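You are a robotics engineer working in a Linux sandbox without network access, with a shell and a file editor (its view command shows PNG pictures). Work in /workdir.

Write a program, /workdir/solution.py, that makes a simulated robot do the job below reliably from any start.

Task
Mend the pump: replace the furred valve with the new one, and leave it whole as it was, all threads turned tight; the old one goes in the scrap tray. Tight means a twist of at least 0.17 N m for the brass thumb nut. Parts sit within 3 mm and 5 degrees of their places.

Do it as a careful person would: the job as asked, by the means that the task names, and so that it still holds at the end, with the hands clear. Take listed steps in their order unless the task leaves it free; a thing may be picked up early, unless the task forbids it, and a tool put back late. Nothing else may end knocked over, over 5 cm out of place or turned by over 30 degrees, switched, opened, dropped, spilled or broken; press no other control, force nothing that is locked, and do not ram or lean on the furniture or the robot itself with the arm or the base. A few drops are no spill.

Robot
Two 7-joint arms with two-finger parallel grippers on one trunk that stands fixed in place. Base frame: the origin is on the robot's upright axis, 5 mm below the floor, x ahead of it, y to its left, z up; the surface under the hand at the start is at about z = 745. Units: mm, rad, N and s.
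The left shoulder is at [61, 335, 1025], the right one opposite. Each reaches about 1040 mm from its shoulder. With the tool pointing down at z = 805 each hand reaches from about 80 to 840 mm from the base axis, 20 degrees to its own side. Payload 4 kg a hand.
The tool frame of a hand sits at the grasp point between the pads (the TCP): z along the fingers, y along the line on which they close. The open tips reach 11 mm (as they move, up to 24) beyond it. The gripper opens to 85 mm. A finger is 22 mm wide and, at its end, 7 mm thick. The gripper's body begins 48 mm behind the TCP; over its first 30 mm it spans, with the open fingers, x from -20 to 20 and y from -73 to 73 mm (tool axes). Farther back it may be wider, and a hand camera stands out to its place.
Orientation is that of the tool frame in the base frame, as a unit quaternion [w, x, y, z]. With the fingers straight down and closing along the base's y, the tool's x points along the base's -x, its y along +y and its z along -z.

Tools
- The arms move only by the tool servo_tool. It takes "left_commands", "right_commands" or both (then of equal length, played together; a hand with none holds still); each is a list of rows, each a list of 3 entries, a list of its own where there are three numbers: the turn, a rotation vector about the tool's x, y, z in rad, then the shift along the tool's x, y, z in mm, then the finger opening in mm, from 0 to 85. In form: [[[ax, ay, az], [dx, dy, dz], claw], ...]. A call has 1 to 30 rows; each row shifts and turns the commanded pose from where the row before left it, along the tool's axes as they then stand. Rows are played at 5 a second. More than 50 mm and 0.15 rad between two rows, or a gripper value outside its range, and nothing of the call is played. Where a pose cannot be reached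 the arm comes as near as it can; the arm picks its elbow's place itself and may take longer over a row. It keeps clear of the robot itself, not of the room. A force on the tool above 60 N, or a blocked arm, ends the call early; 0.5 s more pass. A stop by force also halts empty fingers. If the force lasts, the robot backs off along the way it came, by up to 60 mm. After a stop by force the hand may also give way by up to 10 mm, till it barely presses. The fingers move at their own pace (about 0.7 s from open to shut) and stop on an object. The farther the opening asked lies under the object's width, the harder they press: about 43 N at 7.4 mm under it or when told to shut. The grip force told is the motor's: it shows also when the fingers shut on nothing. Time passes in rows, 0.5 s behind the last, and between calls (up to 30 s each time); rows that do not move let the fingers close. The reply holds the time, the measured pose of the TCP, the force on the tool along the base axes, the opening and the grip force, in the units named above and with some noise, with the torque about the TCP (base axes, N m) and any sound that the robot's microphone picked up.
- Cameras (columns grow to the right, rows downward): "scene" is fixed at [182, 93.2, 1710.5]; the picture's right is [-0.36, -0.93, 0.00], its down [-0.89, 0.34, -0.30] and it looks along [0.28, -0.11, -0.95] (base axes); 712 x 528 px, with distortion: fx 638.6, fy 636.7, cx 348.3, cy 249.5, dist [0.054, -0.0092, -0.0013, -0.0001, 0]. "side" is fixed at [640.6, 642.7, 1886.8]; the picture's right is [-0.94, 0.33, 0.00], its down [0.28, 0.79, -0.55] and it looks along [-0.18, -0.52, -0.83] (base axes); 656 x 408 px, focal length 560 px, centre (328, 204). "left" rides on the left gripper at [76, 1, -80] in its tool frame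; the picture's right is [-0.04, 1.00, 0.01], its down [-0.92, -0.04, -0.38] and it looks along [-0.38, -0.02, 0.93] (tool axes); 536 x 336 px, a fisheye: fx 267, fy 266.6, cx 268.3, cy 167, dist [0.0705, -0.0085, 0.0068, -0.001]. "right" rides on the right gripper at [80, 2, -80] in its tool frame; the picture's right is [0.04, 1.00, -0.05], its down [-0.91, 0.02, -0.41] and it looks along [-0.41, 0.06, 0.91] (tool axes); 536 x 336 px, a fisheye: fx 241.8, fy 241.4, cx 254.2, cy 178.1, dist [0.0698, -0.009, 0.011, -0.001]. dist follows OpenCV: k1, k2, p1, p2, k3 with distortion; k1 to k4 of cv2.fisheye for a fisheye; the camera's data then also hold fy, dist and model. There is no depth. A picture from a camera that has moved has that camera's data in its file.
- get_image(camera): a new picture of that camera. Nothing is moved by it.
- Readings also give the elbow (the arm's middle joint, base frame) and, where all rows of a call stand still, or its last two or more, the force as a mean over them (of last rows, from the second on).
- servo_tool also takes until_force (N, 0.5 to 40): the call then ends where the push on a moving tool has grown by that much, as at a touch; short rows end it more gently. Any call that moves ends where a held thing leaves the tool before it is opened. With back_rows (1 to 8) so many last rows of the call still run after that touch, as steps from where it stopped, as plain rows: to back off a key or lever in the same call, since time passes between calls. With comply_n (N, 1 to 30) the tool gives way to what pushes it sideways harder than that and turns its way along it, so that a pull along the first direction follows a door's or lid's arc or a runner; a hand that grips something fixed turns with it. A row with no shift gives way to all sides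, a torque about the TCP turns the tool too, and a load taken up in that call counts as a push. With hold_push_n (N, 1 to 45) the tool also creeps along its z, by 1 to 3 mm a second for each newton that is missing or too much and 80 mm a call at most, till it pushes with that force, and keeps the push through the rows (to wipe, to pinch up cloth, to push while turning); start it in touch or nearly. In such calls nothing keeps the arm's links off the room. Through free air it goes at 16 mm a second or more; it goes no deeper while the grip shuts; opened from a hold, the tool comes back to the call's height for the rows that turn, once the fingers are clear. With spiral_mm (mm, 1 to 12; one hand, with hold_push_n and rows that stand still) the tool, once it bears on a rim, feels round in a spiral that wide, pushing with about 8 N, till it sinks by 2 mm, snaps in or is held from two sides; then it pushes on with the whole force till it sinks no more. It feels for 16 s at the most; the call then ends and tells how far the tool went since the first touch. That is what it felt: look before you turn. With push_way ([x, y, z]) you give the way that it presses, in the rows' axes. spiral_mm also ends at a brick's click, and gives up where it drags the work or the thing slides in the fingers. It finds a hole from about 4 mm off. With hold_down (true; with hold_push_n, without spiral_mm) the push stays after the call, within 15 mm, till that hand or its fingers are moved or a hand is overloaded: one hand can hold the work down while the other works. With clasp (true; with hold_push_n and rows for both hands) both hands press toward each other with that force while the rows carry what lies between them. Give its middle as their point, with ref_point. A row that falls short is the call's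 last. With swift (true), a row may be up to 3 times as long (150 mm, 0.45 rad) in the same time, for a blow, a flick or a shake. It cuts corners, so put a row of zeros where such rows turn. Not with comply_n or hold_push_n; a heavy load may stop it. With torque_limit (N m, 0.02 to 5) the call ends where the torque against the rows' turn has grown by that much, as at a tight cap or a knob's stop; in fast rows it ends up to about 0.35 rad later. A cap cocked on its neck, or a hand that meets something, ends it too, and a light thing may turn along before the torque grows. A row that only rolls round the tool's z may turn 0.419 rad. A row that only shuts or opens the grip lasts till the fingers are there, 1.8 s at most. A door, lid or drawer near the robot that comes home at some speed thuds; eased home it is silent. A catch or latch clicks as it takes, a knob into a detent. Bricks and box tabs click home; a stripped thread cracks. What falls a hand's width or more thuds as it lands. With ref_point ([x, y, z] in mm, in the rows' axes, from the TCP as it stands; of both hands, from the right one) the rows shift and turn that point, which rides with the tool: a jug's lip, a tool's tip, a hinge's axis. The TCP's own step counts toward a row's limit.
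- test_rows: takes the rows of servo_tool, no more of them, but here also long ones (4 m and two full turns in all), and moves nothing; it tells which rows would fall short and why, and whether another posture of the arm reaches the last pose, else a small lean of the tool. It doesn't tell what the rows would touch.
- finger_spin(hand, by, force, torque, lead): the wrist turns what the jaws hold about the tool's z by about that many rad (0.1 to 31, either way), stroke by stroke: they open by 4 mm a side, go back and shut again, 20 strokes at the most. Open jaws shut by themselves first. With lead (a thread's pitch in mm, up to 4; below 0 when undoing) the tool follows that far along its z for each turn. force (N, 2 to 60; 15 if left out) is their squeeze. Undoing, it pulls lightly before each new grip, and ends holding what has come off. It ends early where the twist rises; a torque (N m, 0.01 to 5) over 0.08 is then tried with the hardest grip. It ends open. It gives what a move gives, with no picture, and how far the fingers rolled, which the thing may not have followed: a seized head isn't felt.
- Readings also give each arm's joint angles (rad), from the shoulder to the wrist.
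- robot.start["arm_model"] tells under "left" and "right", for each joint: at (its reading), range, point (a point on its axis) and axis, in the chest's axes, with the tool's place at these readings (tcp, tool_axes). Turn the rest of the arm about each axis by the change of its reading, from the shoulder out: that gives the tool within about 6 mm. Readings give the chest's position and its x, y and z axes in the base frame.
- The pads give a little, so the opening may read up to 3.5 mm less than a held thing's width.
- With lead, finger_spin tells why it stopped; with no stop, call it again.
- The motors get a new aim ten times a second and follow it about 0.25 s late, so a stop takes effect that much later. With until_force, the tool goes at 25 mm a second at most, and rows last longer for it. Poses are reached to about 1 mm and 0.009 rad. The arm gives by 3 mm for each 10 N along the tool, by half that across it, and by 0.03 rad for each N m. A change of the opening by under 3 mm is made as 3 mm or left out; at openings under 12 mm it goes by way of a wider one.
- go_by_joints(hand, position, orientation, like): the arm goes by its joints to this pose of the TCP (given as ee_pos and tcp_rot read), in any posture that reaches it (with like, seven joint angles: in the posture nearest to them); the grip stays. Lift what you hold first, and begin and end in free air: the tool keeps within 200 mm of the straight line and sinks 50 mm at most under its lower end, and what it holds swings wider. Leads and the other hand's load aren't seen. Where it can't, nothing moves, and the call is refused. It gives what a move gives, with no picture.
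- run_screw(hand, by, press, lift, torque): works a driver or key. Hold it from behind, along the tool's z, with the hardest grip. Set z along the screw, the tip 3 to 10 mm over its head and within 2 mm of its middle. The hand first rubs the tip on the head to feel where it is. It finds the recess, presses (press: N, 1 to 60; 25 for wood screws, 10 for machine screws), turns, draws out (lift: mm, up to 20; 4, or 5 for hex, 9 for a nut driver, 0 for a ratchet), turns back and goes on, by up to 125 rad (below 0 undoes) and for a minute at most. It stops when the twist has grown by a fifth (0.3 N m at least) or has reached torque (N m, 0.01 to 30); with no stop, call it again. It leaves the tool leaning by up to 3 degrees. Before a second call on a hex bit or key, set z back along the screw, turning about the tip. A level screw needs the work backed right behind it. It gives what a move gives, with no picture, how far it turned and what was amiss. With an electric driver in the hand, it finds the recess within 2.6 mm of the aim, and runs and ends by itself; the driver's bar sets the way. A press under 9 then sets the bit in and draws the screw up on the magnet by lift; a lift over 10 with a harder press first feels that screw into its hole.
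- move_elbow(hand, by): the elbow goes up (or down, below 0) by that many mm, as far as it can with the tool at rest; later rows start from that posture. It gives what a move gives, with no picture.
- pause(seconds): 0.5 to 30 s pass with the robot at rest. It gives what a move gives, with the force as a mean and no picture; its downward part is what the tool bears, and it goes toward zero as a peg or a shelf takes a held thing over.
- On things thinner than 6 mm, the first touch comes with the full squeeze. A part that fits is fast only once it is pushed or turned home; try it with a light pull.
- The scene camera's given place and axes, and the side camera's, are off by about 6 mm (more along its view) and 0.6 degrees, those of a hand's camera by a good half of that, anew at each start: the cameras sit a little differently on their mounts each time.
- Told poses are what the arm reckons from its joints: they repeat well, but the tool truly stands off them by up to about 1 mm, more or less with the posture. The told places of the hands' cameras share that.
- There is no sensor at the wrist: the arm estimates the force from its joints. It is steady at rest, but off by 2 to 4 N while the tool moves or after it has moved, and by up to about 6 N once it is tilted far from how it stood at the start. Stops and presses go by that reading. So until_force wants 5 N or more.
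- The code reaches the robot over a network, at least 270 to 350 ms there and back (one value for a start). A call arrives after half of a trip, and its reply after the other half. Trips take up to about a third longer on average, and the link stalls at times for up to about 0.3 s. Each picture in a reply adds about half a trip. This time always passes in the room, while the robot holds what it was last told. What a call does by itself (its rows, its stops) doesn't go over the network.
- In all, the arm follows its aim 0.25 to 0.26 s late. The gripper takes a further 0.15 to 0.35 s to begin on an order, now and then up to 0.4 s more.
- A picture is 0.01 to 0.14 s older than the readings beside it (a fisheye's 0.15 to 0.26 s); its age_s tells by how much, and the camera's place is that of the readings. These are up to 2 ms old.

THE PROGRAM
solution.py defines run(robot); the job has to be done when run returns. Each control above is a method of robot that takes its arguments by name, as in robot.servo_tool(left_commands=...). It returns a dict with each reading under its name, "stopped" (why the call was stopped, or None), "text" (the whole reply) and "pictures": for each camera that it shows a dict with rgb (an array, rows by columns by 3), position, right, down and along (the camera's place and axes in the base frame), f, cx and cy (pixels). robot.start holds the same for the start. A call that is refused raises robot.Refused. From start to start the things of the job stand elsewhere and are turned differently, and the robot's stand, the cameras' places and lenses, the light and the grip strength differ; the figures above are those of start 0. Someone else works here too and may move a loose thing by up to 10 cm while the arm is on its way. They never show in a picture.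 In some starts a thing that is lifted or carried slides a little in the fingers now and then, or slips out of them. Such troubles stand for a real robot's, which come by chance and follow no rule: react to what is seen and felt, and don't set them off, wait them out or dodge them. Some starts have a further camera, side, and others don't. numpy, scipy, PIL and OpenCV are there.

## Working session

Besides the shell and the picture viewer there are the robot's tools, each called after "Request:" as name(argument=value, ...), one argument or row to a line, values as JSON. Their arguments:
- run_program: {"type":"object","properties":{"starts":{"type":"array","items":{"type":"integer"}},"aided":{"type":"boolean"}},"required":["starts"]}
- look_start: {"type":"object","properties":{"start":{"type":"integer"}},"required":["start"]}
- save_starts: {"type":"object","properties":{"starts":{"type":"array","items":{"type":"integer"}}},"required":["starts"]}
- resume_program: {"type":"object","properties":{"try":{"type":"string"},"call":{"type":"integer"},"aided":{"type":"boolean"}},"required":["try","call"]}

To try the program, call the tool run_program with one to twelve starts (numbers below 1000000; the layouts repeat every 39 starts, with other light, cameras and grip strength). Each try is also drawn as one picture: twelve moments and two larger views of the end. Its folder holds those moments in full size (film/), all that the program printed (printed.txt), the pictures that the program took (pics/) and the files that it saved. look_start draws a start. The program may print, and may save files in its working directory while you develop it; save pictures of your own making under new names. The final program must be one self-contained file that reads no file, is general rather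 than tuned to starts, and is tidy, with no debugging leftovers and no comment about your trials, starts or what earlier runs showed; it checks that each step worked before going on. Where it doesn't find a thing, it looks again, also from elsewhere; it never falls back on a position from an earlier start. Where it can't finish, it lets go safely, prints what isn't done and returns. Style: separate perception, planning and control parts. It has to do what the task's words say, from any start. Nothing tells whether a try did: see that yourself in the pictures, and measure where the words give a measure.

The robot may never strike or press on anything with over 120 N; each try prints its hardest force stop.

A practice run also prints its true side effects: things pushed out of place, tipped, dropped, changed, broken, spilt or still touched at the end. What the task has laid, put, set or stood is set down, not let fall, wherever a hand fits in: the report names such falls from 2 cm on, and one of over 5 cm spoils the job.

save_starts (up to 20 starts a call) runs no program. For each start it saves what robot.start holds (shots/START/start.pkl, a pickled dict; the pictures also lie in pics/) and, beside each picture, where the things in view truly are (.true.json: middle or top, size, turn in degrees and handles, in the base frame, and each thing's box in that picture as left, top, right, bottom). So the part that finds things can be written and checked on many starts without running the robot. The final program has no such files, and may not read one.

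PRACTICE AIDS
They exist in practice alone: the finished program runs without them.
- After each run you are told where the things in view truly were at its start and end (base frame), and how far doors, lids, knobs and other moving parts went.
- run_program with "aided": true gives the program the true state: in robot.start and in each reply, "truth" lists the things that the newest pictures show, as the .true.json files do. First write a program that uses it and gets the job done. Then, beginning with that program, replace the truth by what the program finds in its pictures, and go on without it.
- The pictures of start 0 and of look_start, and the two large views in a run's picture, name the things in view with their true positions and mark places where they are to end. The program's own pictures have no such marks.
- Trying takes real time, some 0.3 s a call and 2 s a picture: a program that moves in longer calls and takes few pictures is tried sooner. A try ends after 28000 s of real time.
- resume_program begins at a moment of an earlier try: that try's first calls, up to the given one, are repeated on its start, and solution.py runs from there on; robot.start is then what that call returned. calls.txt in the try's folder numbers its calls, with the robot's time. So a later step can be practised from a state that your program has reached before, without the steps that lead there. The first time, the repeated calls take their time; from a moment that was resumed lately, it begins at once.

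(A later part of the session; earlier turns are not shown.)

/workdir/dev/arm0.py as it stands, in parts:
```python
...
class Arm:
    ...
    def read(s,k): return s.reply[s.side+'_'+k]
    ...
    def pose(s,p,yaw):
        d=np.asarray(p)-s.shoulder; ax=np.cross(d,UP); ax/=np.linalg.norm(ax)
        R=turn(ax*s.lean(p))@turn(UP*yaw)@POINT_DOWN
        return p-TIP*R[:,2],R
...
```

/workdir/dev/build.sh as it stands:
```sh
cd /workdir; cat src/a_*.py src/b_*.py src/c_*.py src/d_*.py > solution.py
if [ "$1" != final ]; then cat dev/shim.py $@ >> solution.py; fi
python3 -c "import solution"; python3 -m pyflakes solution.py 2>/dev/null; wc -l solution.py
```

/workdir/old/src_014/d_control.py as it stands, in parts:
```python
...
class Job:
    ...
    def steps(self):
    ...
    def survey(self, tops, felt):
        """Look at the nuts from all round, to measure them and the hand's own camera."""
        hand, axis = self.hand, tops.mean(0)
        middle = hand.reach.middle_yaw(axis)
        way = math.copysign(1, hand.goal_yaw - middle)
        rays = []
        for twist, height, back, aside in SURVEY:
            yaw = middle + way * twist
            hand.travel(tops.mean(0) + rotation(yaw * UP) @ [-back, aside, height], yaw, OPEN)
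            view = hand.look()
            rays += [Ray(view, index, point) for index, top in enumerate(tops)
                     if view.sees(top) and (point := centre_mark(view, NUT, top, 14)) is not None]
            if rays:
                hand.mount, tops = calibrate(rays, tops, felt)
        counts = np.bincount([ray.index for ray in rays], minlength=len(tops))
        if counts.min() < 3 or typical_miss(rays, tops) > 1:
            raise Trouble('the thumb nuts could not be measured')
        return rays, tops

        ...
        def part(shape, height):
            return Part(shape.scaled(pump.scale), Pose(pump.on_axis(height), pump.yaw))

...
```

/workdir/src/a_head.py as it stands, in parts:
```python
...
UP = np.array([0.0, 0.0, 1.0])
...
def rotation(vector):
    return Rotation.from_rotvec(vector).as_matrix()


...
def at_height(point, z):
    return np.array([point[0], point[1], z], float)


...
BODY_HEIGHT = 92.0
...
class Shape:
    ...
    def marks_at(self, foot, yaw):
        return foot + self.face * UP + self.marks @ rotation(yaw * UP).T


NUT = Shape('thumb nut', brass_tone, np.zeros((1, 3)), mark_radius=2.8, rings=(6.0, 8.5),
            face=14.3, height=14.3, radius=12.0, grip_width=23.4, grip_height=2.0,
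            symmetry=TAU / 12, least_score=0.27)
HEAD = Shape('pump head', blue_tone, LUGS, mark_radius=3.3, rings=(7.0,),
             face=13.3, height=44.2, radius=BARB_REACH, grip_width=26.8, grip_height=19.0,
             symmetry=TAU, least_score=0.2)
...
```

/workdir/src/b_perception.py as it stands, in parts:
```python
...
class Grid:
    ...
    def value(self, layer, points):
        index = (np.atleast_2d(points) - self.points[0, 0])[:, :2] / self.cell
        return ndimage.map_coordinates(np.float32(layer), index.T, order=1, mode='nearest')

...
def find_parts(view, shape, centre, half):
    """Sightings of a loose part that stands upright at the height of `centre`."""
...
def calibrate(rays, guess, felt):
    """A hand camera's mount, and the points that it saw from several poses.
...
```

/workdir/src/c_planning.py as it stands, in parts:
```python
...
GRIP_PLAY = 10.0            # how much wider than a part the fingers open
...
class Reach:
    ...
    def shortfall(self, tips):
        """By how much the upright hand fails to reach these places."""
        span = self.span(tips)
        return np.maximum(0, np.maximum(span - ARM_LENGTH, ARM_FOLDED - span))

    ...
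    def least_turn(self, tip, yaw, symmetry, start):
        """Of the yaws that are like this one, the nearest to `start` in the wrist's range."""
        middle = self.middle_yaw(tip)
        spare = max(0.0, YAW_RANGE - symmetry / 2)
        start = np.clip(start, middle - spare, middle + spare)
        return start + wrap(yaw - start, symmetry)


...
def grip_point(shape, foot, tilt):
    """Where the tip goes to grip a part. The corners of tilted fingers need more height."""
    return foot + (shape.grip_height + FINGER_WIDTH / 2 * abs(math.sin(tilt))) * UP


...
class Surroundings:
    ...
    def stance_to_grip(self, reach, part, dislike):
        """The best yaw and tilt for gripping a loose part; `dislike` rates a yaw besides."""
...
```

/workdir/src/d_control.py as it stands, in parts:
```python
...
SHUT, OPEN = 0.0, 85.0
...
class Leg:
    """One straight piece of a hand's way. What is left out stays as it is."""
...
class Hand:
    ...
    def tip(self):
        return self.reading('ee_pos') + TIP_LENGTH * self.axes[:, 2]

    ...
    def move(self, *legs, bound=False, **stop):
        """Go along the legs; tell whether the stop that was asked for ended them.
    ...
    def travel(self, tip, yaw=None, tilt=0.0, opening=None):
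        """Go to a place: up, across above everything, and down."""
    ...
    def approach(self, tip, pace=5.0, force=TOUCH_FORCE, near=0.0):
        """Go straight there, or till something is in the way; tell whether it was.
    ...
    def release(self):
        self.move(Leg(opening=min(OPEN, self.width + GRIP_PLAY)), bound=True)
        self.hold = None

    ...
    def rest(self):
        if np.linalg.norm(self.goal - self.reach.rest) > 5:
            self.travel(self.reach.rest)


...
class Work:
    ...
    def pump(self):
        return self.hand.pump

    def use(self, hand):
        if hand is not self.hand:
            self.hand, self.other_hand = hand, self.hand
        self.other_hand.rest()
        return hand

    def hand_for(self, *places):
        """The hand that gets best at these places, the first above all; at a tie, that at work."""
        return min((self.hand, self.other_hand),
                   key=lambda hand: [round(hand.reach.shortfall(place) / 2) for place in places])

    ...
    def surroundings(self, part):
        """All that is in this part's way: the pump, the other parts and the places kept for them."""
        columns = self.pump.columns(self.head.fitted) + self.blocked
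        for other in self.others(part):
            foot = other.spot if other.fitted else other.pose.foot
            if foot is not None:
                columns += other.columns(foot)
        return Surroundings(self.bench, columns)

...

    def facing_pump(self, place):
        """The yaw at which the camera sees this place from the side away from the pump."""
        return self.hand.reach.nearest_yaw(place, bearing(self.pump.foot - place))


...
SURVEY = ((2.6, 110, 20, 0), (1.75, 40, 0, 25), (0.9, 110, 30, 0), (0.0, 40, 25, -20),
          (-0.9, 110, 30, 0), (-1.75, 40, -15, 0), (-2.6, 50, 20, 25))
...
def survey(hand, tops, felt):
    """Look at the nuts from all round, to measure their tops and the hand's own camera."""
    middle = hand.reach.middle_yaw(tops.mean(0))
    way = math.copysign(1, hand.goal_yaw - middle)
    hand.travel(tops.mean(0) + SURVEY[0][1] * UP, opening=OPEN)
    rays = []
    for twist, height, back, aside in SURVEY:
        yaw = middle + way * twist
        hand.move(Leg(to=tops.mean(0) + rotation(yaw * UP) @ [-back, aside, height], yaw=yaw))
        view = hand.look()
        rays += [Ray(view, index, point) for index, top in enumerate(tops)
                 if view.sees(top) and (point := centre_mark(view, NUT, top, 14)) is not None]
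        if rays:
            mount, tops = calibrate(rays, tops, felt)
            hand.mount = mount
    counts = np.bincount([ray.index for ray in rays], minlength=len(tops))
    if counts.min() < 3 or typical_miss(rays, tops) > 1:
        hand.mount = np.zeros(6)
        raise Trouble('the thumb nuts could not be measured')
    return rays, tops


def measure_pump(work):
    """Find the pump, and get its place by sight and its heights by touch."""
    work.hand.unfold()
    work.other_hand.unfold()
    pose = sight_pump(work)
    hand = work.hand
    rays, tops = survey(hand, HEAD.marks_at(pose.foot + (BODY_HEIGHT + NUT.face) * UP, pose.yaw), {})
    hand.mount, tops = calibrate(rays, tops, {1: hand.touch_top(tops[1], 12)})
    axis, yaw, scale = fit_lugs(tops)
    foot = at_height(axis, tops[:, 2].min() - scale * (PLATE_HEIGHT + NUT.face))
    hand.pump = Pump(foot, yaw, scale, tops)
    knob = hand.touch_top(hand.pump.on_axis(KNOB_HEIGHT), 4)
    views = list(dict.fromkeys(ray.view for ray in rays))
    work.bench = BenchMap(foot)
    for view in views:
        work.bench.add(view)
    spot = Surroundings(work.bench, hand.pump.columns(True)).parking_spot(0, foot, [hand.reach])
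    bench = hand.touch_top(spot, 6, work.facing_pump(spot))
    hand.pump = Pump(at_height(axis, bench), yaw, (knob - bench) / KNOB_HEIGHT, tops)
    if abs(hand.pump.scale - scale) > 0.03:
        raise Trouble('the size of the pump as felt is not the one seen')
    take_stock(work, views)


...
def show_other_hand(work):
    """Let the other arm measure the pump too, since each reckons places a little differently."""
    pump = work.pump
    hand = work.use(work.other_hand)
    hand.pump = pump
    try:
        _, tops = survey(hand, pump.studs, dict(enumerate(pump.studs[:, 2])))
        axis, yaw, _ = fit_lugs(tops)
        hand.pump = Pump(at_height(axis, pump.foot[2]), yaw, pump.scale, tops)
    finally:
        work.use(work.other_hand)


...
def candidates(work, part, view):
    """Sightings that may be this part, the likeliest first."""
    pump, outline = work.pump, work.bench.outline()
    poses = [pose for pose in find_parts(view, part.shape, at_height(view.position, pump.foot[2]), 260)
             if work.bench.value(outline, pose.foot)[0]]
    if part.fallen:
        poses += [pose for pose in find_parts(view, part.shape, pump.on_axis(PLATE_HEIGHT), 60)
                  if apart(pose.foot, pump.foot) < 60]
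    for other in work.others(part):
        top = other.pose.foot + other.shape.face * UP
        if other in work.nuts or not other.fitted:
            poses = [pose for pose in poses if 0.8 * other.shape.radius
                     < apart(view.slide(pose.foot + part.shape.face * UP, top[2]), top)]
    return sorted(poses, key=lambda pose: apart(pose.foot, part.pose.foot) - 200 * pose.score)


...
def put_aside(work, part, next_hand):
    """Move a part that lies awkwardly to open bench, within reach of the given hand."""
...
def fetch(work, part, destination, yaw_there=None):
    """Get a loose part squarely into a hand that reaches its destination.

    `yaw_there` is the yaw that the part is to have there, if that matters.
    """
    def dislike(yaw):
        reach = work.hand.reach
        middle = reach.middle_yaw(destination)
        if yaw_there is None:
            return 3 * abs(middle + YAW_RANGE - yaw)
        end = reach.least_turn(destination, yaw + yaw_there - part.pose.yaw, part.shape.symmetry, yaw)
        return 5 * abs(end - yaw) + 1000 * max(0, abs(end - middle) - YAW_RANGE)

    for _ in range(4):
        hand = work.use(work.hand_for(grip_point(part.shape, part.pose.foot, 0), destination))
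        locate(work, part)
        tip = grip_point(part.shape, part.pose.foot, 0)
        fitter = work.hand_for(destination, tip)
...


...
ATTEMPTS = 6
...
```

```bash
        yaw, tilt = work.surroundings(part).stance_to_grip(hand.reach, part, dislike)
        lies_flat = part.pose.foot[2] == work.pump.foot[2] or not part.fallen
        if tilt or fitter.reach.shortfall(tip) > 5 or not lies_flat:
            put_aside(work, part, fitter)
        elif fitter is hand:
            part.spot = at_height(part.pose.foot, work.pump.foot[2])
            return pick_up(work, part, yaw, tilt)
    raise Trouble(f'the {part.shape.name} cannot be gripped squarely')


def pose_in_hand(hand):
    """How the held part sits in the fingers now, by the hand's camera."""
    hold, shape = hand.hold, hand.hold.part.shape
    guess = Pose(hand.tip - hold.height * UP, hand.yaw + hold.turn)
    rays = measure_marks(hand.look(), shape, guess.foot, guess.yaw, 5 + 0.1 * shape.radius)
    pose = fit_pose(rays, shape, guess, (0.5, 4))[0] if rays else None
    if not pose or apart(pose.foot, guess.foot) > 2 or pose.tilt > 0.09:
        raise Trouble(f'the {shape.name} has shifted in the fingers')
    sunk = guess.foot[2] - pose.foot[2]
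    if not -2 < sunk < 6:
        raise Trouble(f'the {shape.name} has slid in the fingers')
    hold.height += sunk if sunk > 1.5 else 0
    hold.turn = pose.yaw - hand.yaw
    return pose


def take_hold(work, part, yaw):
    """Grip a part that sits in the pump."""
    hand, shape, foot = work.hand, part.shape, part.pose.foot
    hand.travel(foot + (shape.height + 6) * UP, yaw, opening=shape.grip_width + GRIP_PLAY)
    if hand.approach(foot + shape.grip_height * UP):
        hand.move(Leg(rise=1.5))
    if not hand.grip(part):
        part.fitted, part.fallen = False, True
        raise Trouble(f'the {shape.name} is not in its place')


def extract(work, part, height):
    """Lift the head or a valve out of the pump."""
    hand, pump = work.hand, work.pump
    part.pose = Pose(pump.on_axis(height), part.pose.yaw)
    middle = hand.reach.middle_yaw(pump.foot)
    take_hold(work, part, min(
        middle + wrap(part.pose.yaw + around(12) - middle),
        key=lambda yaw: 10 * marks_hidden(part.shape, part.pose.yaw - yaw) + (yaw - middle) ** 2))
    if hand.approach(hand.goal + 26 * UP, force=20):
        raise Trouble(f'the {part.shape.name} does not come out')
    part.fitted = False


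def insert(work, height, drop, force):
    """Lower the held valve or head into the pump, in line with it, and press it home."""
    hand, pump, hold = work.hand, work.pump, work.hand.hold
    part, symmetry, foot = hold.part, hold.part.shape.symmetry, pump.on_axis(height)
    hand.travel(foot + (hold.height + drop + 9) * UP,
                hand.reach.least_turn(foot, pump.yaw - hold.turn, symmetry, hand.goal_yaw))
    pose = pose_in_hand(hand)
    hand.move(Leg(to=hand.goal + at_height(foot - pose.foot, 0),
                  yaw=hand.goal_yaw + wrap(pump.yaw - pose.yaw, symmetry)))
    if hand.feel(foot[2] + hold.height, 3, force) > 2.5:
        raise Trouble(f'the {part.shape.name} did not go home')
    part.pose, part.fitted, part.fallen, part.spot = Pose(foot, pump.yaw), True, False, None
    hand.release()


# ---------------------------------------------------------------------------
# Control: threads
# ---------------------------------------------------------------------------

STROKE = math.radians(300)      # a whole number of the nut's flats
LEAD = THREAD_PITCH * STROKE / TAU
TIGHT_TORQUE = 0.3              # N m; leaves a margin over the 0.17 asked for


def turn_and_pull(hand, *legs):
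    """Turn the gripped nut, then pull lightly at it; tell whether its thread holds it back."""
    level = hand.goal[2] + sum(leg.rise for leg in legs)
    offset = max(0.0, hand.tip[2] - hand.goal[2])
    hand.move(*legs, Leg(), Leg(rise=4.5), Leg(), bound=True)
    caught = hand.tip[2] < level + min(offset, 1.0) + 2.3
    if caught:
        hand.move(Leg(rise=-4.5), bound=True)
        hand.hold.part.pose.foot[2] = level - hand.hold.height
    return caught


def grip_anew(work, index, twist):
    """Let go of the nut on its thread, and take it again with the wrist turned back."""
    hand, hold = work.hand, work.hand.hold
    shape, foot = hold.part.shape, hold.part.pose.foot
    tip = at_height(work.pump.studs[index], foot[2] + shape.grip_height)
    hold.height = shape.grip_height
    hand.move(Leg(opening=shape.grip_width + GRIP_PLAY), Leg(to=tip, tilt=0.0),
              Leg(yaw=hand.reach.middle_yaw(tip) + twist, roll=0.4), Leg(opening=SHUT), bound=True)


def unscrew(work, index):
    """Undo the gripped nut stroke by stroke, till it comes off its stud."""
    hand, nut = work.hand, work.nuts[index]
    for _ in range(math.ceil(1.8 * THREAD_LENGTH / LEAD)):
        if not turn_and_pull(hand, Leg(rise=LEAD, yaw=hand.goal_yaw + STROKE, roll=0.4)):
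            if not hand.approach(hand.goal + 8 * UP, force=12):
                nut.fitted, hand.hold.turn = False, 0.0
                return
        grip_anew(work, index, -STROKE / 2)
    raise Trouble('a thumb nut does not come off')


def take_hold_of_nut(work, index, twist):
    nut = work.nuts[index]
    nut.pose.foot = at_height(work.pump.studs[index], nut.pose.foot[2])
    take_hold(work, nut, work.hand.reach.middle_yaw(nut.pose.foot) + twist)


def start_thread(work, index):
    """Set the held nut on its stud and turn it till the thread has it."""
    hand, hold, nut = work.hand, work.hand.hold, work.nuts[index]
    foot = work.pump.on_stud(index, PLATE_HEIGHT + THREAD_LENGTH)
    hand.travel(foot + (hold.height + 10) * UP, hand.reach.middle_yaw(foot) + STROKE / 2)
    pose_in_hand(hand)
    too_high = hand.feel(foot[2] + hold.height, 3)
    if not -2.5 < too_high < 4:
        raise Trouble('the thumb nut does not sit on its stud')
    turn = Leg(rise=-THREAD_PITCH, yaw=hand.goal_yaw - STROKE, roll=0.3)
    if not turn_and_pull(hand, Leg(rise=-1), turn, Leg(rise=1)):
        raise Trouble('the thumb nut has not caught its thread')
    nut.pose, nut.fitted, nut.fallen, nut.spot = Pose(foot - LEAD * UP, 0.0), True, False, None


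def tighten(work, index):
    """Run the gripped nut down till it bears, then turn it tight slowly."""
    hand, foot = work.hand, work.nuts[index].pose.foot
    for _ in range(math.ceil(1.5 * THREAD_LENGTH / LEAD)):
        grip_anew(work, index, STROKE / 2)
        sink = np.clip(foot[2] - work.pump.level(PLATE_HEIGHT), 0, LEAD)
        foot[2] -= sink
        if hand.move(Leg(rise=-sink, yaw=hand.goal_yaw - STROKE, roll=0.3), bound=True,
                     torque_limit=0.8 * TIGHT_TORQUE):
            grip_anew(work, index, STROKE / 6)
            if hand.move(Leg(yaw=hand.goal_yaw - 1.0, roll=0.04), bound=True,
                         torque_limit=TIGHT_TORQUE):
                hand.move(Leg(yaw=hand.goal_yaw - 0.08, roll=0.04), bound=True)
                return
    raise Trouble('a thumb nut does not come tight')


# ---------------------------------------------------------------------------
# The job. Each step can be begun again after a mishap.
# ---------------------------------------------------------------------------

ATTEMPTS = 6


def find_supplies(work):
    """Make sure of valve, tray and room for the head before anything is taken apart."""
    if not work.new_valve.pose.score:
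        locate(work, work.new_valve)
    if not work.tray.score:
        locate_tray(work)
    work.head.spot = work.parking_spot(work.head, work.hand)


def retrieve(work, part):
    """Find a part that has fallen, and take it off whatever it has landed on."""
    if part.fallen:
        locate(work, part)
        if part.pose.foot[2] > work.pump.foot[2]:
            put_aside(work, part, work.hand)


def remove_nut(work, index):
    nut = work.nuts[index]
    if nut.fitted:
        work.use(work.hand_for(work.pump.studs[index]))
        choose_spot(work, nut)
        take_hold_of_nut(work, index, -STROKE / 2)
        unscrew(work, index)
        park(work)
    retrieve(work, nut)


def remove_head(work):
    if work.head.fitted:
        work.use(work.hand_for(work.pump.on_axis(KNOB_HEIGHT)))
        choose_spot(work, work.head)
        extract(work, work.head, BODY_HEIGHT)
        park(work)
    retrieve(work, work.head)


def lies_in_tray(work, part):
    work.use(work.hand_for(work.tray.foot))
    locate(work, part)
    locate_tray(work)
    offset = (part.pose.foot - work.tray.foot) @ rotation(work.tray.yaw * UP)
    return np.all(abs(offset[:2]) < np.flip(TRAY_SIZE) / 2 - 0.7 * part.shape.radius)


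def scrap_old_valve(work):
    valve = work.old_valve
    if valve.fitted:
        hand = work.use(work.hand_for(work.pump.on_axis(KNOB_HEIGHT), work.tray.foot))
        if hand.reach.shortfall(work.tray.foot) > 25:
            choose_spot(work, valve, work.hand_for(work.tray.foot))
        extract(work, valve, SEAT_HEIGHT)
        if valve.spot is not None:
            park(work)
            fetch(work, valve, work.tray.foot)
    elif not valve.fallen and lies_in_tray(work, valve):
        return
    else:
        fetch(work, valve, work.tray.foot)
    locate_tray(work)
    floor = at_height(work.tray.foot, work.pump.foot[2] + TRAY_FLOOR)
    if not set_down(work, floor) or not lies_in_tray(work, valve):
        raise Trouble('the furred valve is not in the tray')


def fit_new_valve(work):
    valve, top = work.new_valve, work.pump.on_axis(KNOB_HEIGHT)
    if valve.fitted:
        extract(work, valve, SEAT_HEIGHT)
    else:
        fetch(work, valve, top, work.pump.yaw)
    insert(work, SEAT_HEIGHT, BODY_HEIGHT - SEAT_HEIGHT, 12)
    seat = valve.pose
    pose = measure(work, valve.shape, seat, work.hand.reach.nearest_yaw(top, work.hand.goal_yaw))
    valve.pose = pose or seat
    if (not pose or np.linalg.norm(pose.foot - seat.foot) > 2.8 or pose.tilt > math.radians(4.5)
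            or abs(pose.yaw - seat.yaw) > math.radians(3.5)):
        raise Trouble('the new valve does not sit right')


def fit_head(work):
    if work.head.fitted:
        extract(work, work.head, BODY_HEIGHT)
    else:
        fetch(work, work.head, work.pump.on_axis(KNOB_HEIGHT), work.pump.yaw)
    insert(work, BODY_HEIGHT, STUD_HEIGHT - BODY_HEIGHT, 8)
    knob = work.pump.on_axis(KNOB_HEIGHT)
    if abs(work.hand.touch_top(knob, 3) - knob[2]) > 2:
        raise Trouble('the pump head does not sit right')


def fit_nut(work, index):
    nut = work.nuts[index]
    if nut.fitted:
        take_hold_of_nut(work, index, STROKE / 2)
    else:
        fetch(work, nut, work.pump.studs[index])
        start_thread(work, index)
    tighten(work, index)
    work.hand.release()
    top = work.pump.on_stud(index, PLATE_HEIGHT + NUT.height)
    too_high = work.hand.touch_top(top + 3 * UP, 6) - top[2]
    nut.pose.foot[2] = work.pump.level(PLATE_HEIGHT) + too_high
    if too_high > 1.8:
        take_hold_of_nut(work, index, -STROKE / 2)
        unscrew(work, index)
        raise Trouble('a thumb nut jammed before it was down')


STEPS = (
    ('find and measure the pump', measure_pump),
    ('measure the pump with the other arm', show_other_hand),
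    ('find the new valve and the scrap tray', find_supplies),
    *((f'take off thumb nut {i + 1}', partial(remove_nut, index=i)) for i in range(len(LUGS))),
    ('take off the pump head', remove_head),
    ('put the furred valve in the scrap tray', scrap_old_valve),
    ('fit the new valve', fit_new_valve),
    ('fit the pump head', fit_head),
    *((f'screw on thumb nut {i + 1}', partial(fit_nut, index=i)) for i in range(len(LUGS))),
    ('see that the furred valve is still in the tray', scrap_old_valve),
)


def free_hand(work):
    """Leave what the hand holds where it is safe."""
    hold = work.hand.hold
    if hold and hold.part.fitted:
        work.hand.release()
    elif hold:
        park(work)


def attempt(work, step):
    """Do a step, beginning it again after a mishap; tell whether it got done."""
    for _ in range(ATTEMPTS):
        try:
            free_hand(work)
            step(work)
            return True
        except Trouble as trouble:
            print(f'Setback: {trouble}.')
        except work.robot.Refused as refusal:
            print(f'Setback: {refusal}.')
            work.hand.adopt_pose()
    return False


def withdraw(work):
    work.hand.rest()


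def run(robot):
    work = Work(robot)
    steps = list(STEPS)
    while steps and attempt(work, steps[0][1]):
        steps.pop(0)
    if not attempt(work, withdraw):
        steps.append(('take the hands clear', withdraw))
    if steps:
        print('Not done: ' + '; '.join(name for name, _ in steps) + '.')
    else:
        print('The pump is mended.')
EOF
python3 - <<'EOF'
p='/workdir/src/b_perception.py'; s=open(p).read()
s=s.replace("@dataclass\nclass Pose:","@dataclass(eq=False)\nclass Pose:")
open(p,'w').write(s)
p='/workdir/src/a_head.py'; s=open(p).read()
s=s.replace('''down with its camera on the side of the robot.
''','''down with its camera on the side of the robot; a tilt swings the wrist over to
the camera's side.
''')
open(p,'w').write(s)
p='/workdir/dev/shim.py'; s=open(p).read()
a=s.index("def _trace(cls,name):"); b=s.index("_fp=fit_pose")
s=s[:a]+'''def _traced(f,name):
    def g(self,*a,**k):
        _w('>',name,*map(_f,a),*map(_f,k.values())); _depth[0]+=1
        try: r=f(self,*a,**k)
        except Exception as e: _depth[0]-=1; _w('!',name,repr(e)[:200]); raise
        _depth[0]-=1
        if r is not None: _w('<',name,_f(r))
        return r
    return g
import inspect as _in
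for _k,_v in list(globals().items()):
    if _in.isfunction(_v) and not _in.isgeneratorfunction(_v) and list(_in.signature(_v).parameters)[:1] in (['work'],['hand']) and _k not in ('free_hand','grip_anew','turn_and_pull'):
        globals()[_k]=_traced(_v,_k)
for _k in ('feel','approach'): setattr(Hand,_k,_traced(getattr(Hand,_k),_k))
'''+s[b:]
s=s.replace("held=_f(self.held)","held=self.hold and _f(self.hold.part)").replace("20 if self.held else 60","20 if self.hold else 60")
s=s.replace("    if isinstance(x,Hand): return x.side\n","    if isinstance(x,Hand): return x.side\n    if isinstance(x,partial): return x.func.__name__+str(x.keywords)\n    if callable(x): return x.__name__\n")
open(p,'w').write(s)
EOF
sh dev/build.sh; awk 'length>100{print FILENAME": "FNR}' src/*.py
```

```text
1606 solution.py
src/d_control.py: 274
src/d_control.py: 361
src/d_control.py: 436
src/d_control.py: 571
```

```bash
cd /workdir && cat > dev/ed.py <<'EOF'
def edit(p,*pairs):
    p='/workdir/src/'+{'a':'a_head.py','b':'b_perception.py','c':'c_planning.py','d':'d_control.py'}[p]; s=open(p).read()
    for a,b in zip(pairs[::2],pairs[1::2]):
        assert s.count(a)==1,(s.count(a),a)
        s=s.replace(a,b)
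    open(p,'w').write(s)
EOF
cd dev && python3 - <<'EOF'
from ed import edit
edit('d','''    level = hand.goal[2] + sum(leg.rise for leg in legs)
    offset = max(0.0, hand.tip[2] - hand.goal[2])
    hand.move(*legs, Leg(), Leg(rise=4.5), Leg(), bound=True)
    caught = hand.tip[2] < level + min(offset, 1.0) + 2.3
    if caught:
        hand.move(Leg(rise=-4.5), bound=True)
        hand.hold.part.pose.foot[2] = level - hand.hold.height
    return caught
''','''    hand.move(*legs, Leg(), Leg(rise=5), Leg(), bound=True)
    return hand.tip[2] < hand.goal[2] - 2
''',
'''    hold.height = shape.grip_height
    hand.move(Leg(opening=shape.grip_width + GRIP_PLAY), Leg(to=tip, tilt=0.0),
''','''    relaxed = at_height(hand.goal, foot[2] + hold.height)
    hold.height = shape.grip_height
    hand.move(Leg(to=relaxed), Leg(opening=shape.grip_width + GRIP_PLAY), Leg(to=tip, tilt=0.0),
''',
'''                return
        grip_anew(work, index, -STROKE / 2)
''','''                return
        nut.pose.foot[2] = min(nut.pose.foot[2] + LEAD, hand.tip[2] - hand.hold.height + 0.5)
        grip_anew(work, index, -STROKE / 2)
''',
'''    hand.travel(tops.mean(0) + SURVEY[0][1] * UP, opening=OPEN)
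''','',
'''        hand.move(Leg(to=tops.mean(0) + rotation(yaw * UP) @ [-back, aside, height], yaw=yaw))
''','''        hand.travel(tops.mean(0) + rotation(yaw * UP) @ [-back, aside, height], yaw, opening=OPEN)
''',
'''            mount, tops = calibrate(rays, tops, felt)
            hand.mount = mount
''','''            hand.mount, tops = calibrate(rays, tops, felt)
''',
'''    rays, tops = survey(hand, HEAD.marks_at(pose.foot + (BODY_HEIGHT + NUT.face) * UP, pose.yaw), {})
''','''    tops = HEAD.marks_at(pose.foot + (BODY_HEIGHT + NUT.face) * UP, pose.yaw)
    rays, tops = survey(hand, tops, {})
''',
'''    finally:
        work.use(work.other_hand)
''','''    except Trouble as trouble:
        print(f'The {hand.side} arm goes by the measures of the other one: {trouble}.')
    work.use(work.other_hand)
''',
'''        """All that is in this part's way: the pump, the other parts and the places kept for them."""''','''        """What is in this part's way: the pump, the other parts and the places kept for them."""''',
'''    poses = [pose for pose in find_parts(view, part.shape, at_height(view.position, pump.foot[2]), 260)
             if work.bench.value(outline, pose.foot)[0]]
''','''    poses = find_parts(view, part.shape, at_height(view.position, pump.foot[2]), 260)
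    poses = [pose for pose in poses if work.bench.value(outline, pose.foot)[0]]
''',
'''        end = reach.least_turn(destination, yaw + yaw_there - part.pose.yaw, part.shape.symmetry, yaw)
''','''        turn = yaw_there - part.pose.yaw
        end = reach.least_turn(destination, yaw + turn, part.shape.symmetry, yaw)
''',
'''        hand = work.use(work.hand_for(grip_point(part.shape, part.pose.foot, 0), destination))
''','''        work.use(work.hand_for(grip_point(part.shape, part.pose.foot, 0), destination))
''',
'''stance_to_grip(hand.reach, part, dislike)
        lies_flat = part.pose.foot[2] == work.pump.foot[2] or not part.fallen
        if tilt or fitter.reach.shortfall(tip) > 5 or not lies_flat:
            put_aside(work, part, fitter)
        elif fitter is hand:
''','''stance_to_grip(work.hand.reach, part, dislike)
        if tilt or fitter.reach.shortfall(tip) > 5 or work.is_perched(part):
            put_aside(work, part, fitter)
        elif fitter is work.hand:
''',
'''        if part.pose.foot[2] > work.pump.foot[2]:
''','''        if work.is_perched(part):
''',
'''    def facing_pump(self, place):''','''    def is_perched(self, part):
        """Whether a part has fallen onto something else than the bench."""
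        return part.fallen and part.pose.foot[2] > self.pump.foot[2] + 2

    def facing_pump(self, place):''',
'''def attempt(work, step):
    """Do a step, beginning it again after a mishap; tell whether it got done."""
    for _ in range(ATTEMPTS):
        try:
            free_hand(work)
            step(work)
''','''def let_go(work):
    """As a last resort, lower the held part onto whatever is under it."""
    work.hand.approach(at_height(work.hand.goal, work.pump.foot[2]))
    work.hand.release()


def withdraw(work):
    work.hand.rest()


def attempt(work, *actions):
    """Do the actions, beginning again after a mishap; tell whether they got done."""
    for _ in range(ATTEMPTS):
        try:
            for action in actions:
                action(work)
''',
'''def withdraw(work):
    work.hand.rest()


def run(robot):''','''def run(robot):''',
'''attempt(work, steps[0][1]):
        steps.pop(0)
''','''attempt(work, free_hand, steps[0][1]):
        steps.pop(0)
    if not attempt(work, free_hand):
        attempt(work, let_go)
''')
EOF
cd .. && sh dev/build.sh; awk 'length>100{print FILENAME": "FNR}' src/*.py; nproc
```

```text
1614 solution.py
2
```

Request:
run_program(
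  starts=[1,3,13,20,28,36],
  aided=true,
)

```text
start 1: the program ran to its end; ended at 980 s after 308 calls; force stops 0; side effects: none; picture: runs/015_start1/film.png
truly, at the start (base frame, mm): valve middle [573.0, 77.0, 752.0], turned 8.0 degrees; pump head middle [425.0, 36.0, 855.0], turned -87.0 degrees; brass thumb nut middle [464.0, 38.0, 854.0], turned 125.0 degrees; brass thumb nut middle [383.0, 72.0, 854.0], turned 112.0 degrees; brass thumb nut middle [388.0, -5.0, 855.0], turned 177.0 degrees; pump scrap top [396.0, -80.0, 744.0], turned 81.0 degrees; spacer tube middle [361.0, -228.0, 791.0], turned -88.0 degrees; spacer tube middle [363.0, -282.0, 791.0], turned -88.0 degrees; scrap tray middle [396.0, -80.0, 752.0], turned 81.0 degrees; spacer tube middle [365.0, -335.0, 791.0], turned -88.0 degrees; spacer holder middle [363.0, -282.0, 754.0], turned -88.0 degrees; vent dome middle [557.0, -267.0, 760.0], turned -103.0 degrees; sealing washer middle [288.0, -326.0, 744.0], turned -45.0 degrees
truly, at the end (base frame, mm): valve middle [416.0, 35.0, 838.0], turned 34.0 degrees; pump head middle [425.0, 35.0, 855.0], turned -87.0 degrees; brass thumb nut middle [464.0, 38.0, 853.0], turned 63.0 degrees; brass thumb nut middle [383.0, 72.0, 853.0], turned 43.0 degrees; brass thumb nut middle [388.0, -5.0, 853.0], turned 165.0 degrees; furred valve middle [395.0, -79.0, 755.0], turned -87.0 degrees; pump scrap top [396.0, -80.0, 744.0], turned 81.0 degrees; thumb nut middle [338.0, -488.0, 747.0], turned -139.0 degrees; sealing washer middle [275.0, -451.0, 744.0], turned -28.0 degrees; spacer tube middle [365.0, -335.0, 791.0], turned -88.0 degrees; sealing washer middle [331.0, -427.0, 744.0], turned -35.0 degrees;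 spacer tube middle [363.0, -282.0, 791.0], turned -88.0 degrees; sealing washer middle [288.0, -326.0, 744.0], turned -45.0 degrees; vent base middle [523.0, -588.0, 788.0], turned -66.0 degrees; spacer tube middle [361.0, -228.0, 791.0], turned -88.0 degrees; spacer holder middle [363.0, -282.0, 754.0], turned -88.0 degrees
The pump is mended.
real 871 s, clock 980, calls 308

start 3: the program ran to its end; ended at 1042 s after 339 calls; force stops 0; side effects: none; picture: runs/015_start3/film.png
truly, at the start (base frame, mm): valve middle [652.0, 82.0, 753.0], turned 160.0 degrees; pump head middle [553.0, 87.0, 854.0], turned -85.0 degrees; brass thumb nut middle [591.0, 91.0, 855.0], turned -137.0 degrees; brass thumb nut middle [510.0, 121.0, 854.0], turned 124.0 degrees; brass thumb nut middle [518.0, 46.0, 853.0], turned -85.0 degrees; pump scrap top [567.0, -60.0, 745.0], turned -93.0 degrees; spacer tube middle [511.0, -241.0, 790.0], turned -81.0 degrees; spacer tube middle [519.0, -292.0, 790.0], turned -81.0 degrees; spacer tube middle [527.0, -342.0, 790.0], turned -81.0 degrees; spacer holder middle [519.0, -292.0, 754.0], turned -81.0 degrees; scrap tray middle [567.0, -60.0, 753.0], turned -93.0 degrees; sealing washer middle [410.0, -318.0, 745.0], turned -96.0 degrees; sealing washer middle [444.0, -350.0, 745.0], turned -85.0 degrees
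truly, at the end (base frame, mm): valve middle [543.0, 86.0, 838.0], turned 154.0 degrees; pump head middle [553.0, 87.0, 854.0], turned -85.0 degrees; brass thumb nut middle [591.0, 91.0, 853.0], turned 130.0 degrees; brass thumb nut middle [510.0, 121.0, 853.0], turned 60.0 degrees; brass thumb nut middle [518.0, 46.0, 853.0], turned 107.0 degrees; furred valve middle [570.0, -61.0, 756.0], turned -85.0 degrees; pump scrap top [567.0, -60.0, 745.0], turned -93.0 degrees; thumb nut middle [465.0, -521.0, 748.0], turned -93.0 degrees; sealing washer middle [489.0, -416.0, 745.0], turned -85.0 degrees; sealing washer middle [444.0, -350.0, 745.0], turned -85.0 degrees; sealing washer middle [410.0, -318.0, 745.0], turned -96.0 degrees; spacer tube middle [527.0, -342.0, 790.0], turned -81.0 degrees; spacer tube middle [519.0, -292.0, 790.0], turned -81.0 degrees
Setback: the fingers missed the new valve.
The pump is mended.
real 954 s, clock 1042, calls 339

start 13: the program ran to its end; ended at 1625 s after 636 calls; force stops 0; side effects: none; picture: runs/015_start13/film.png
truly, at the start (base frame, mm): valve middle [541.0, 30.0, 752.0], turned -27.0 degrees; pump head middle [665.0, -70.0, 857.0], turned -51.0 degrees; brass thumb nut middle [696.0, -45.0, 856.0], turned -51.0 degrees; brass thumb nut middle [609.0, -65.0, 856.0], turned -51.0 degrees; brass thumb nut middle [658.0, -126.0, 857.0], turned -85.0 degrees; pump scrap top [682.0, 91.0, 744.0], turned 46.0 degrees; scrap tray middle [682.0, 91.0, 752.0], turned 46.0 degrees
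truly, at the end (base frame, mm): valve middle [658.0, -75.0, 841.0], turned -52.0 degrees; pump head middle [665.0, -70.0, 858.0], turned -51.0 degrees; brass thumb nut middle [696.0, -45.0, 856.0], turned -36.0 degrees; brass thumb nut middle [535.0, -134.0, 748.0], turned -50.0 degrees; brass thumb nut middle [619.0, -206.0, 748.0], turned -26.0 degrees; furred valve middle [681.0, 91.0, 756.0], turned -52.0 degrees; pump scrap top [682.0, 91.0, 744.0], turned 46.0 degrees
Setback: nothing was felt under the hand.
Setback: nothing was felt under the hand.
Setback: the thumb nut is not to be seen.
Setback: the thumb nut is not to be seen.
Setback: the thumb nut is not to be seen.
Setback: the thumb nut is not to be seen.
Setback: the thumb nut is not to be seen.
Setback: the thumb nut is not to be seen.
Not done: screw on thumb nut 2; screw on thumb nut 3; see that the furred valve is still in the tray.
real 1204 s, clock 1624, calls 636

start 20: the program ran to its end; ended at 1943 s after 804 calls; force stops 0; side effects: none; picture: runs/015_start20/film.png
truly, at the start (base frame, mm): valve middle [628.0, 159.0, 746.0], turned 141.0 degrees; pump head middle [673.0, 1.0, 851.0], turned -57.0 degrees; brass thumb nut middle [706.0, 23.0, 850.0], turned -143.0 degrees; brass thumb nut middle [618.0, 11.0, 849.0], turned -57.0 degrees; brass thumb nut middle [661.0, -54.0, 851.0], turned 110.0 degrees; pump scrap top [706.0, -160.0, 738.0], turned 97.0 degrees
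truly, at the end (base frame, mm): valve middle [665.0, -4.0, 834.0], turned 122.0 degrees; pump head middle [673.0, 1.0, 851.0], turned -57.0 degrees; brass thumb nut middle [722.0, 118.0, 741.0], turned -151.0 degrees; brass thumb nut middle [542.0, -65.0, 741.0], turned -123.0 degrees; brass thumb nut middle [574.0, -127.0, 741.0], turned 122.0 degrees; furred valve middle [707.0, -161.0, 750.0], turned -57.0 degrees; pump scrap top [706.0, -160.0, 738.0], turned 97.0 degrees
Setback: nothing was felt under the hand.
Setback: nothing was felt under the hand.
Setback: the new valve has slid in the fingers.
Setback: nothing was felt under the hand.
Setback: the thumb nut is not to be seen.
Setback: the thumb nut is not to be seen.
Setback: the thumb nut is not to be seen.
Setback: the thumb nut is not to be seen.
Setback: the thumb nut is not to be seen.
Setback: the thumb nut is not to be seen.
Not done: screw on thumb nut 1; screw on thumb nut 2; screw on thumb nut 3; see that the furred valve is still in the tray.
real 1361 s, clock 1943, calls 804

start 28: the program ran to its end; ended at 577 s after 227 calls; force stops 0; side effects: none; picture: runs/015_start28/film.png
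truly, at the start (base frame, mm): valve middle [506.0, 322.0, 751.0], turned -107.0 degrees; pump head middle [449.0, 150.0, 857.0], turned -77.0 degrees; brass thumb nut middle [489.0, 159.0, 856.0], turned -77.0 degrees; brass thumb nut middle [401.0, 180.0, 857.0], turned 53.0 degrees; brass thumb nut middle [419.0, 103.0, 856.0], turned 63.0 degrees; pump scrap top [482.0, 9.0, 743.0], turned -71.0 degrees; spacer tube middle [445.0, -195.0, 788.0], turned -61.0 degrees; scrap tray middle [482.0, 9.0, 752.0], turned -71.0 degrees; spacer tube middle [469.0, -238.0, 788.0], turned -61.0 degrees; spacer tube middle [493.0, -282.0, 788.0], turned -61.0 degrees; spacer holder middle [469.0, -238.0, 752.0], turned -61.0 degrees; sealing washer middle [414.0, -257.0, 743.0], turned -37.0 degrees; vent dome middle [618.0, -124.0, 759.0], turned -71.0 degrees
truly, at the end (base frame, mm): valve middle [506.0, 322.0, 751.0], turned -107.0 degrees; pump head middle [449.0, 150.0, 857.0], turned -77.0 degrees; brass thumb nut middle [422.0, 283.0, 747.0], turned 173.0 degrees; brass thumb nut middle [333.0, 232.0, 747.0], turned 52.0 degrees; brass thumb nut middle [419.0, 103.0, 861.0], turned 75.0 degrees; pump scrap top [482.0, 9.0, 743.0], turned -71.0 degrees; thumb nut middle [414.0, -453.0, 747.0], turned -76.0 degrees; sealing washer middle [401.0, -398.0, 743.0], turned -61.0 degrees; sealing washer middle [371.0, -308.0, 743.0], turned -25.0 degrees; spacer tube middle [493.0, -282.0, 788.0], turned -61.0 degrees; spacer tube middle [469.0, -238.0, 788.0], turned -61.0 degrees; sealing washer middle [414.0, -257.0, 743.0], turned -37.0 degrees
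Setback: the thumb nut slipped out of the fingers.
Setback: the thumb nut slipped out of the fingers.
Setback: the thumb nut slipped out of the fingers.
Setback: the thumb nut slipped out of the fingers.
Setback: the thumb nut slipped out of the fingers.
Setback: the thumb nut slipped out of the fingers.
Not done: take off thumb nut 3; take off the pump head; put the furred valve in the scrap tray; fit the new valve; fit the pump head; screw on thumb nut 1; screw on thumb nut 2; screw on thumb nut 3; see that the furred valve is still in the tray.
real 473 s, clock 577, calls 227

start 36: the program ran to its end; ended at 673 s after 247 calls; force stops 0; side effects: none; picture: runs/015_start36/film.png
truly, at the start (base frame, mm): valve middle [560.0, 128.0, 751.0], turned -127.0 degrees; pump head middle [665.0, -8.0, 854.0], turned -97.0 degrees; brass thumb nut middle [704.0, -13.0, 854.0], turned -159.0 degrees; brass thumb nut middle [630.0, 35.0, 854.0], turned -51.0 degrees; brass thumb nut middle [621.0, -41.0, 853.0], turned -97.0 degrees; pump scrap top [584.0, -113.0, 743.0], turned -144.0 degrees; spacer tube middle [553.0, -263.0, 787.0], turned -112.0 degrees; spacer tube middle [535.0, -309.0, 787.0], turned -112.0 degrees; spacer tube middle [516.0, -354.0, 787.0], turned -112.0 degrees; spacer holder middle [535.0, -309.0, 752.0], turned -112.0 degrees; sealing washer middle [465.0, -326.0, 744.0], turned -96.0 degrees; sealing washer middle [454.0, -430.0, 744.0], turned -123.0 degrees; scrap tray middle [584.0, -113.0, 751.0], turned -144.0 degrees; vent dome middle [701.0, -311.0, 760.0], turned -110.0 degrees; sealing washer middle [509.0, -506.0, 744.0], turned -136.0 degrees; thumb nut middle [465.0, -571.0, 747.0], turned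 -136.0 degrees
truly, at the end (base frame, mm): valve middle [560.0, 128.0, 751.0], turned -127.0 degrees; pump head middle [665.0, -8.0, 854.0], turned -97.0 degrees; brass thumb nut middle [528.0, 44.0, 747.0], turned -168.0 degrees; brass thumb nut middle [505.0, -17.0, 747.0], turned -103.0 degrees; brass thumb nut middle [621.0, -41.0, 858.0], turned 169.0 degrees; pump scrap top [584.0, -113.0, 743.0], turned -144.0 degrees; thumb nut middle [465.0, -571.0, 747.0], turned -136.0 degrees; sealing washer middle [454.0, -430.0, 744.0], turned -123.0 degrees; sealing washer middle [509.0, -506.0, 744.0], turned -136.0 degrees; spacer tube middle [516.0, -354.0, 787.0], turned -112.0 degrees; sealing washer middle [465.0, -326.0, 744.0], turned -96.0 degrees; spacer tube middle [535.0, -309.0, 787.0], turned -112.0 degrees
Setback: the thumb nut slipped out of the fingers.
Setback: the thumb nut slipped out of the fingers.
Setback: the thumb nut slipped out of the fingers.
Setback: the thumb nut slipped out of the fingers.
Setback: the thumb nut slipped out of the fingers.
Setback: the thumb nut slipped out of the fingers.
Not done: take off thumb nut 3; take off the pump head; put the furred valve in the scrap tray; fit the new valve; fit the pump head; screw on thumb nut 1; screw on thumb nut 2; screw on thumb nut 3; see that the furred valve is still in the tray.
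real 537 s, clock 673, calls 247
```

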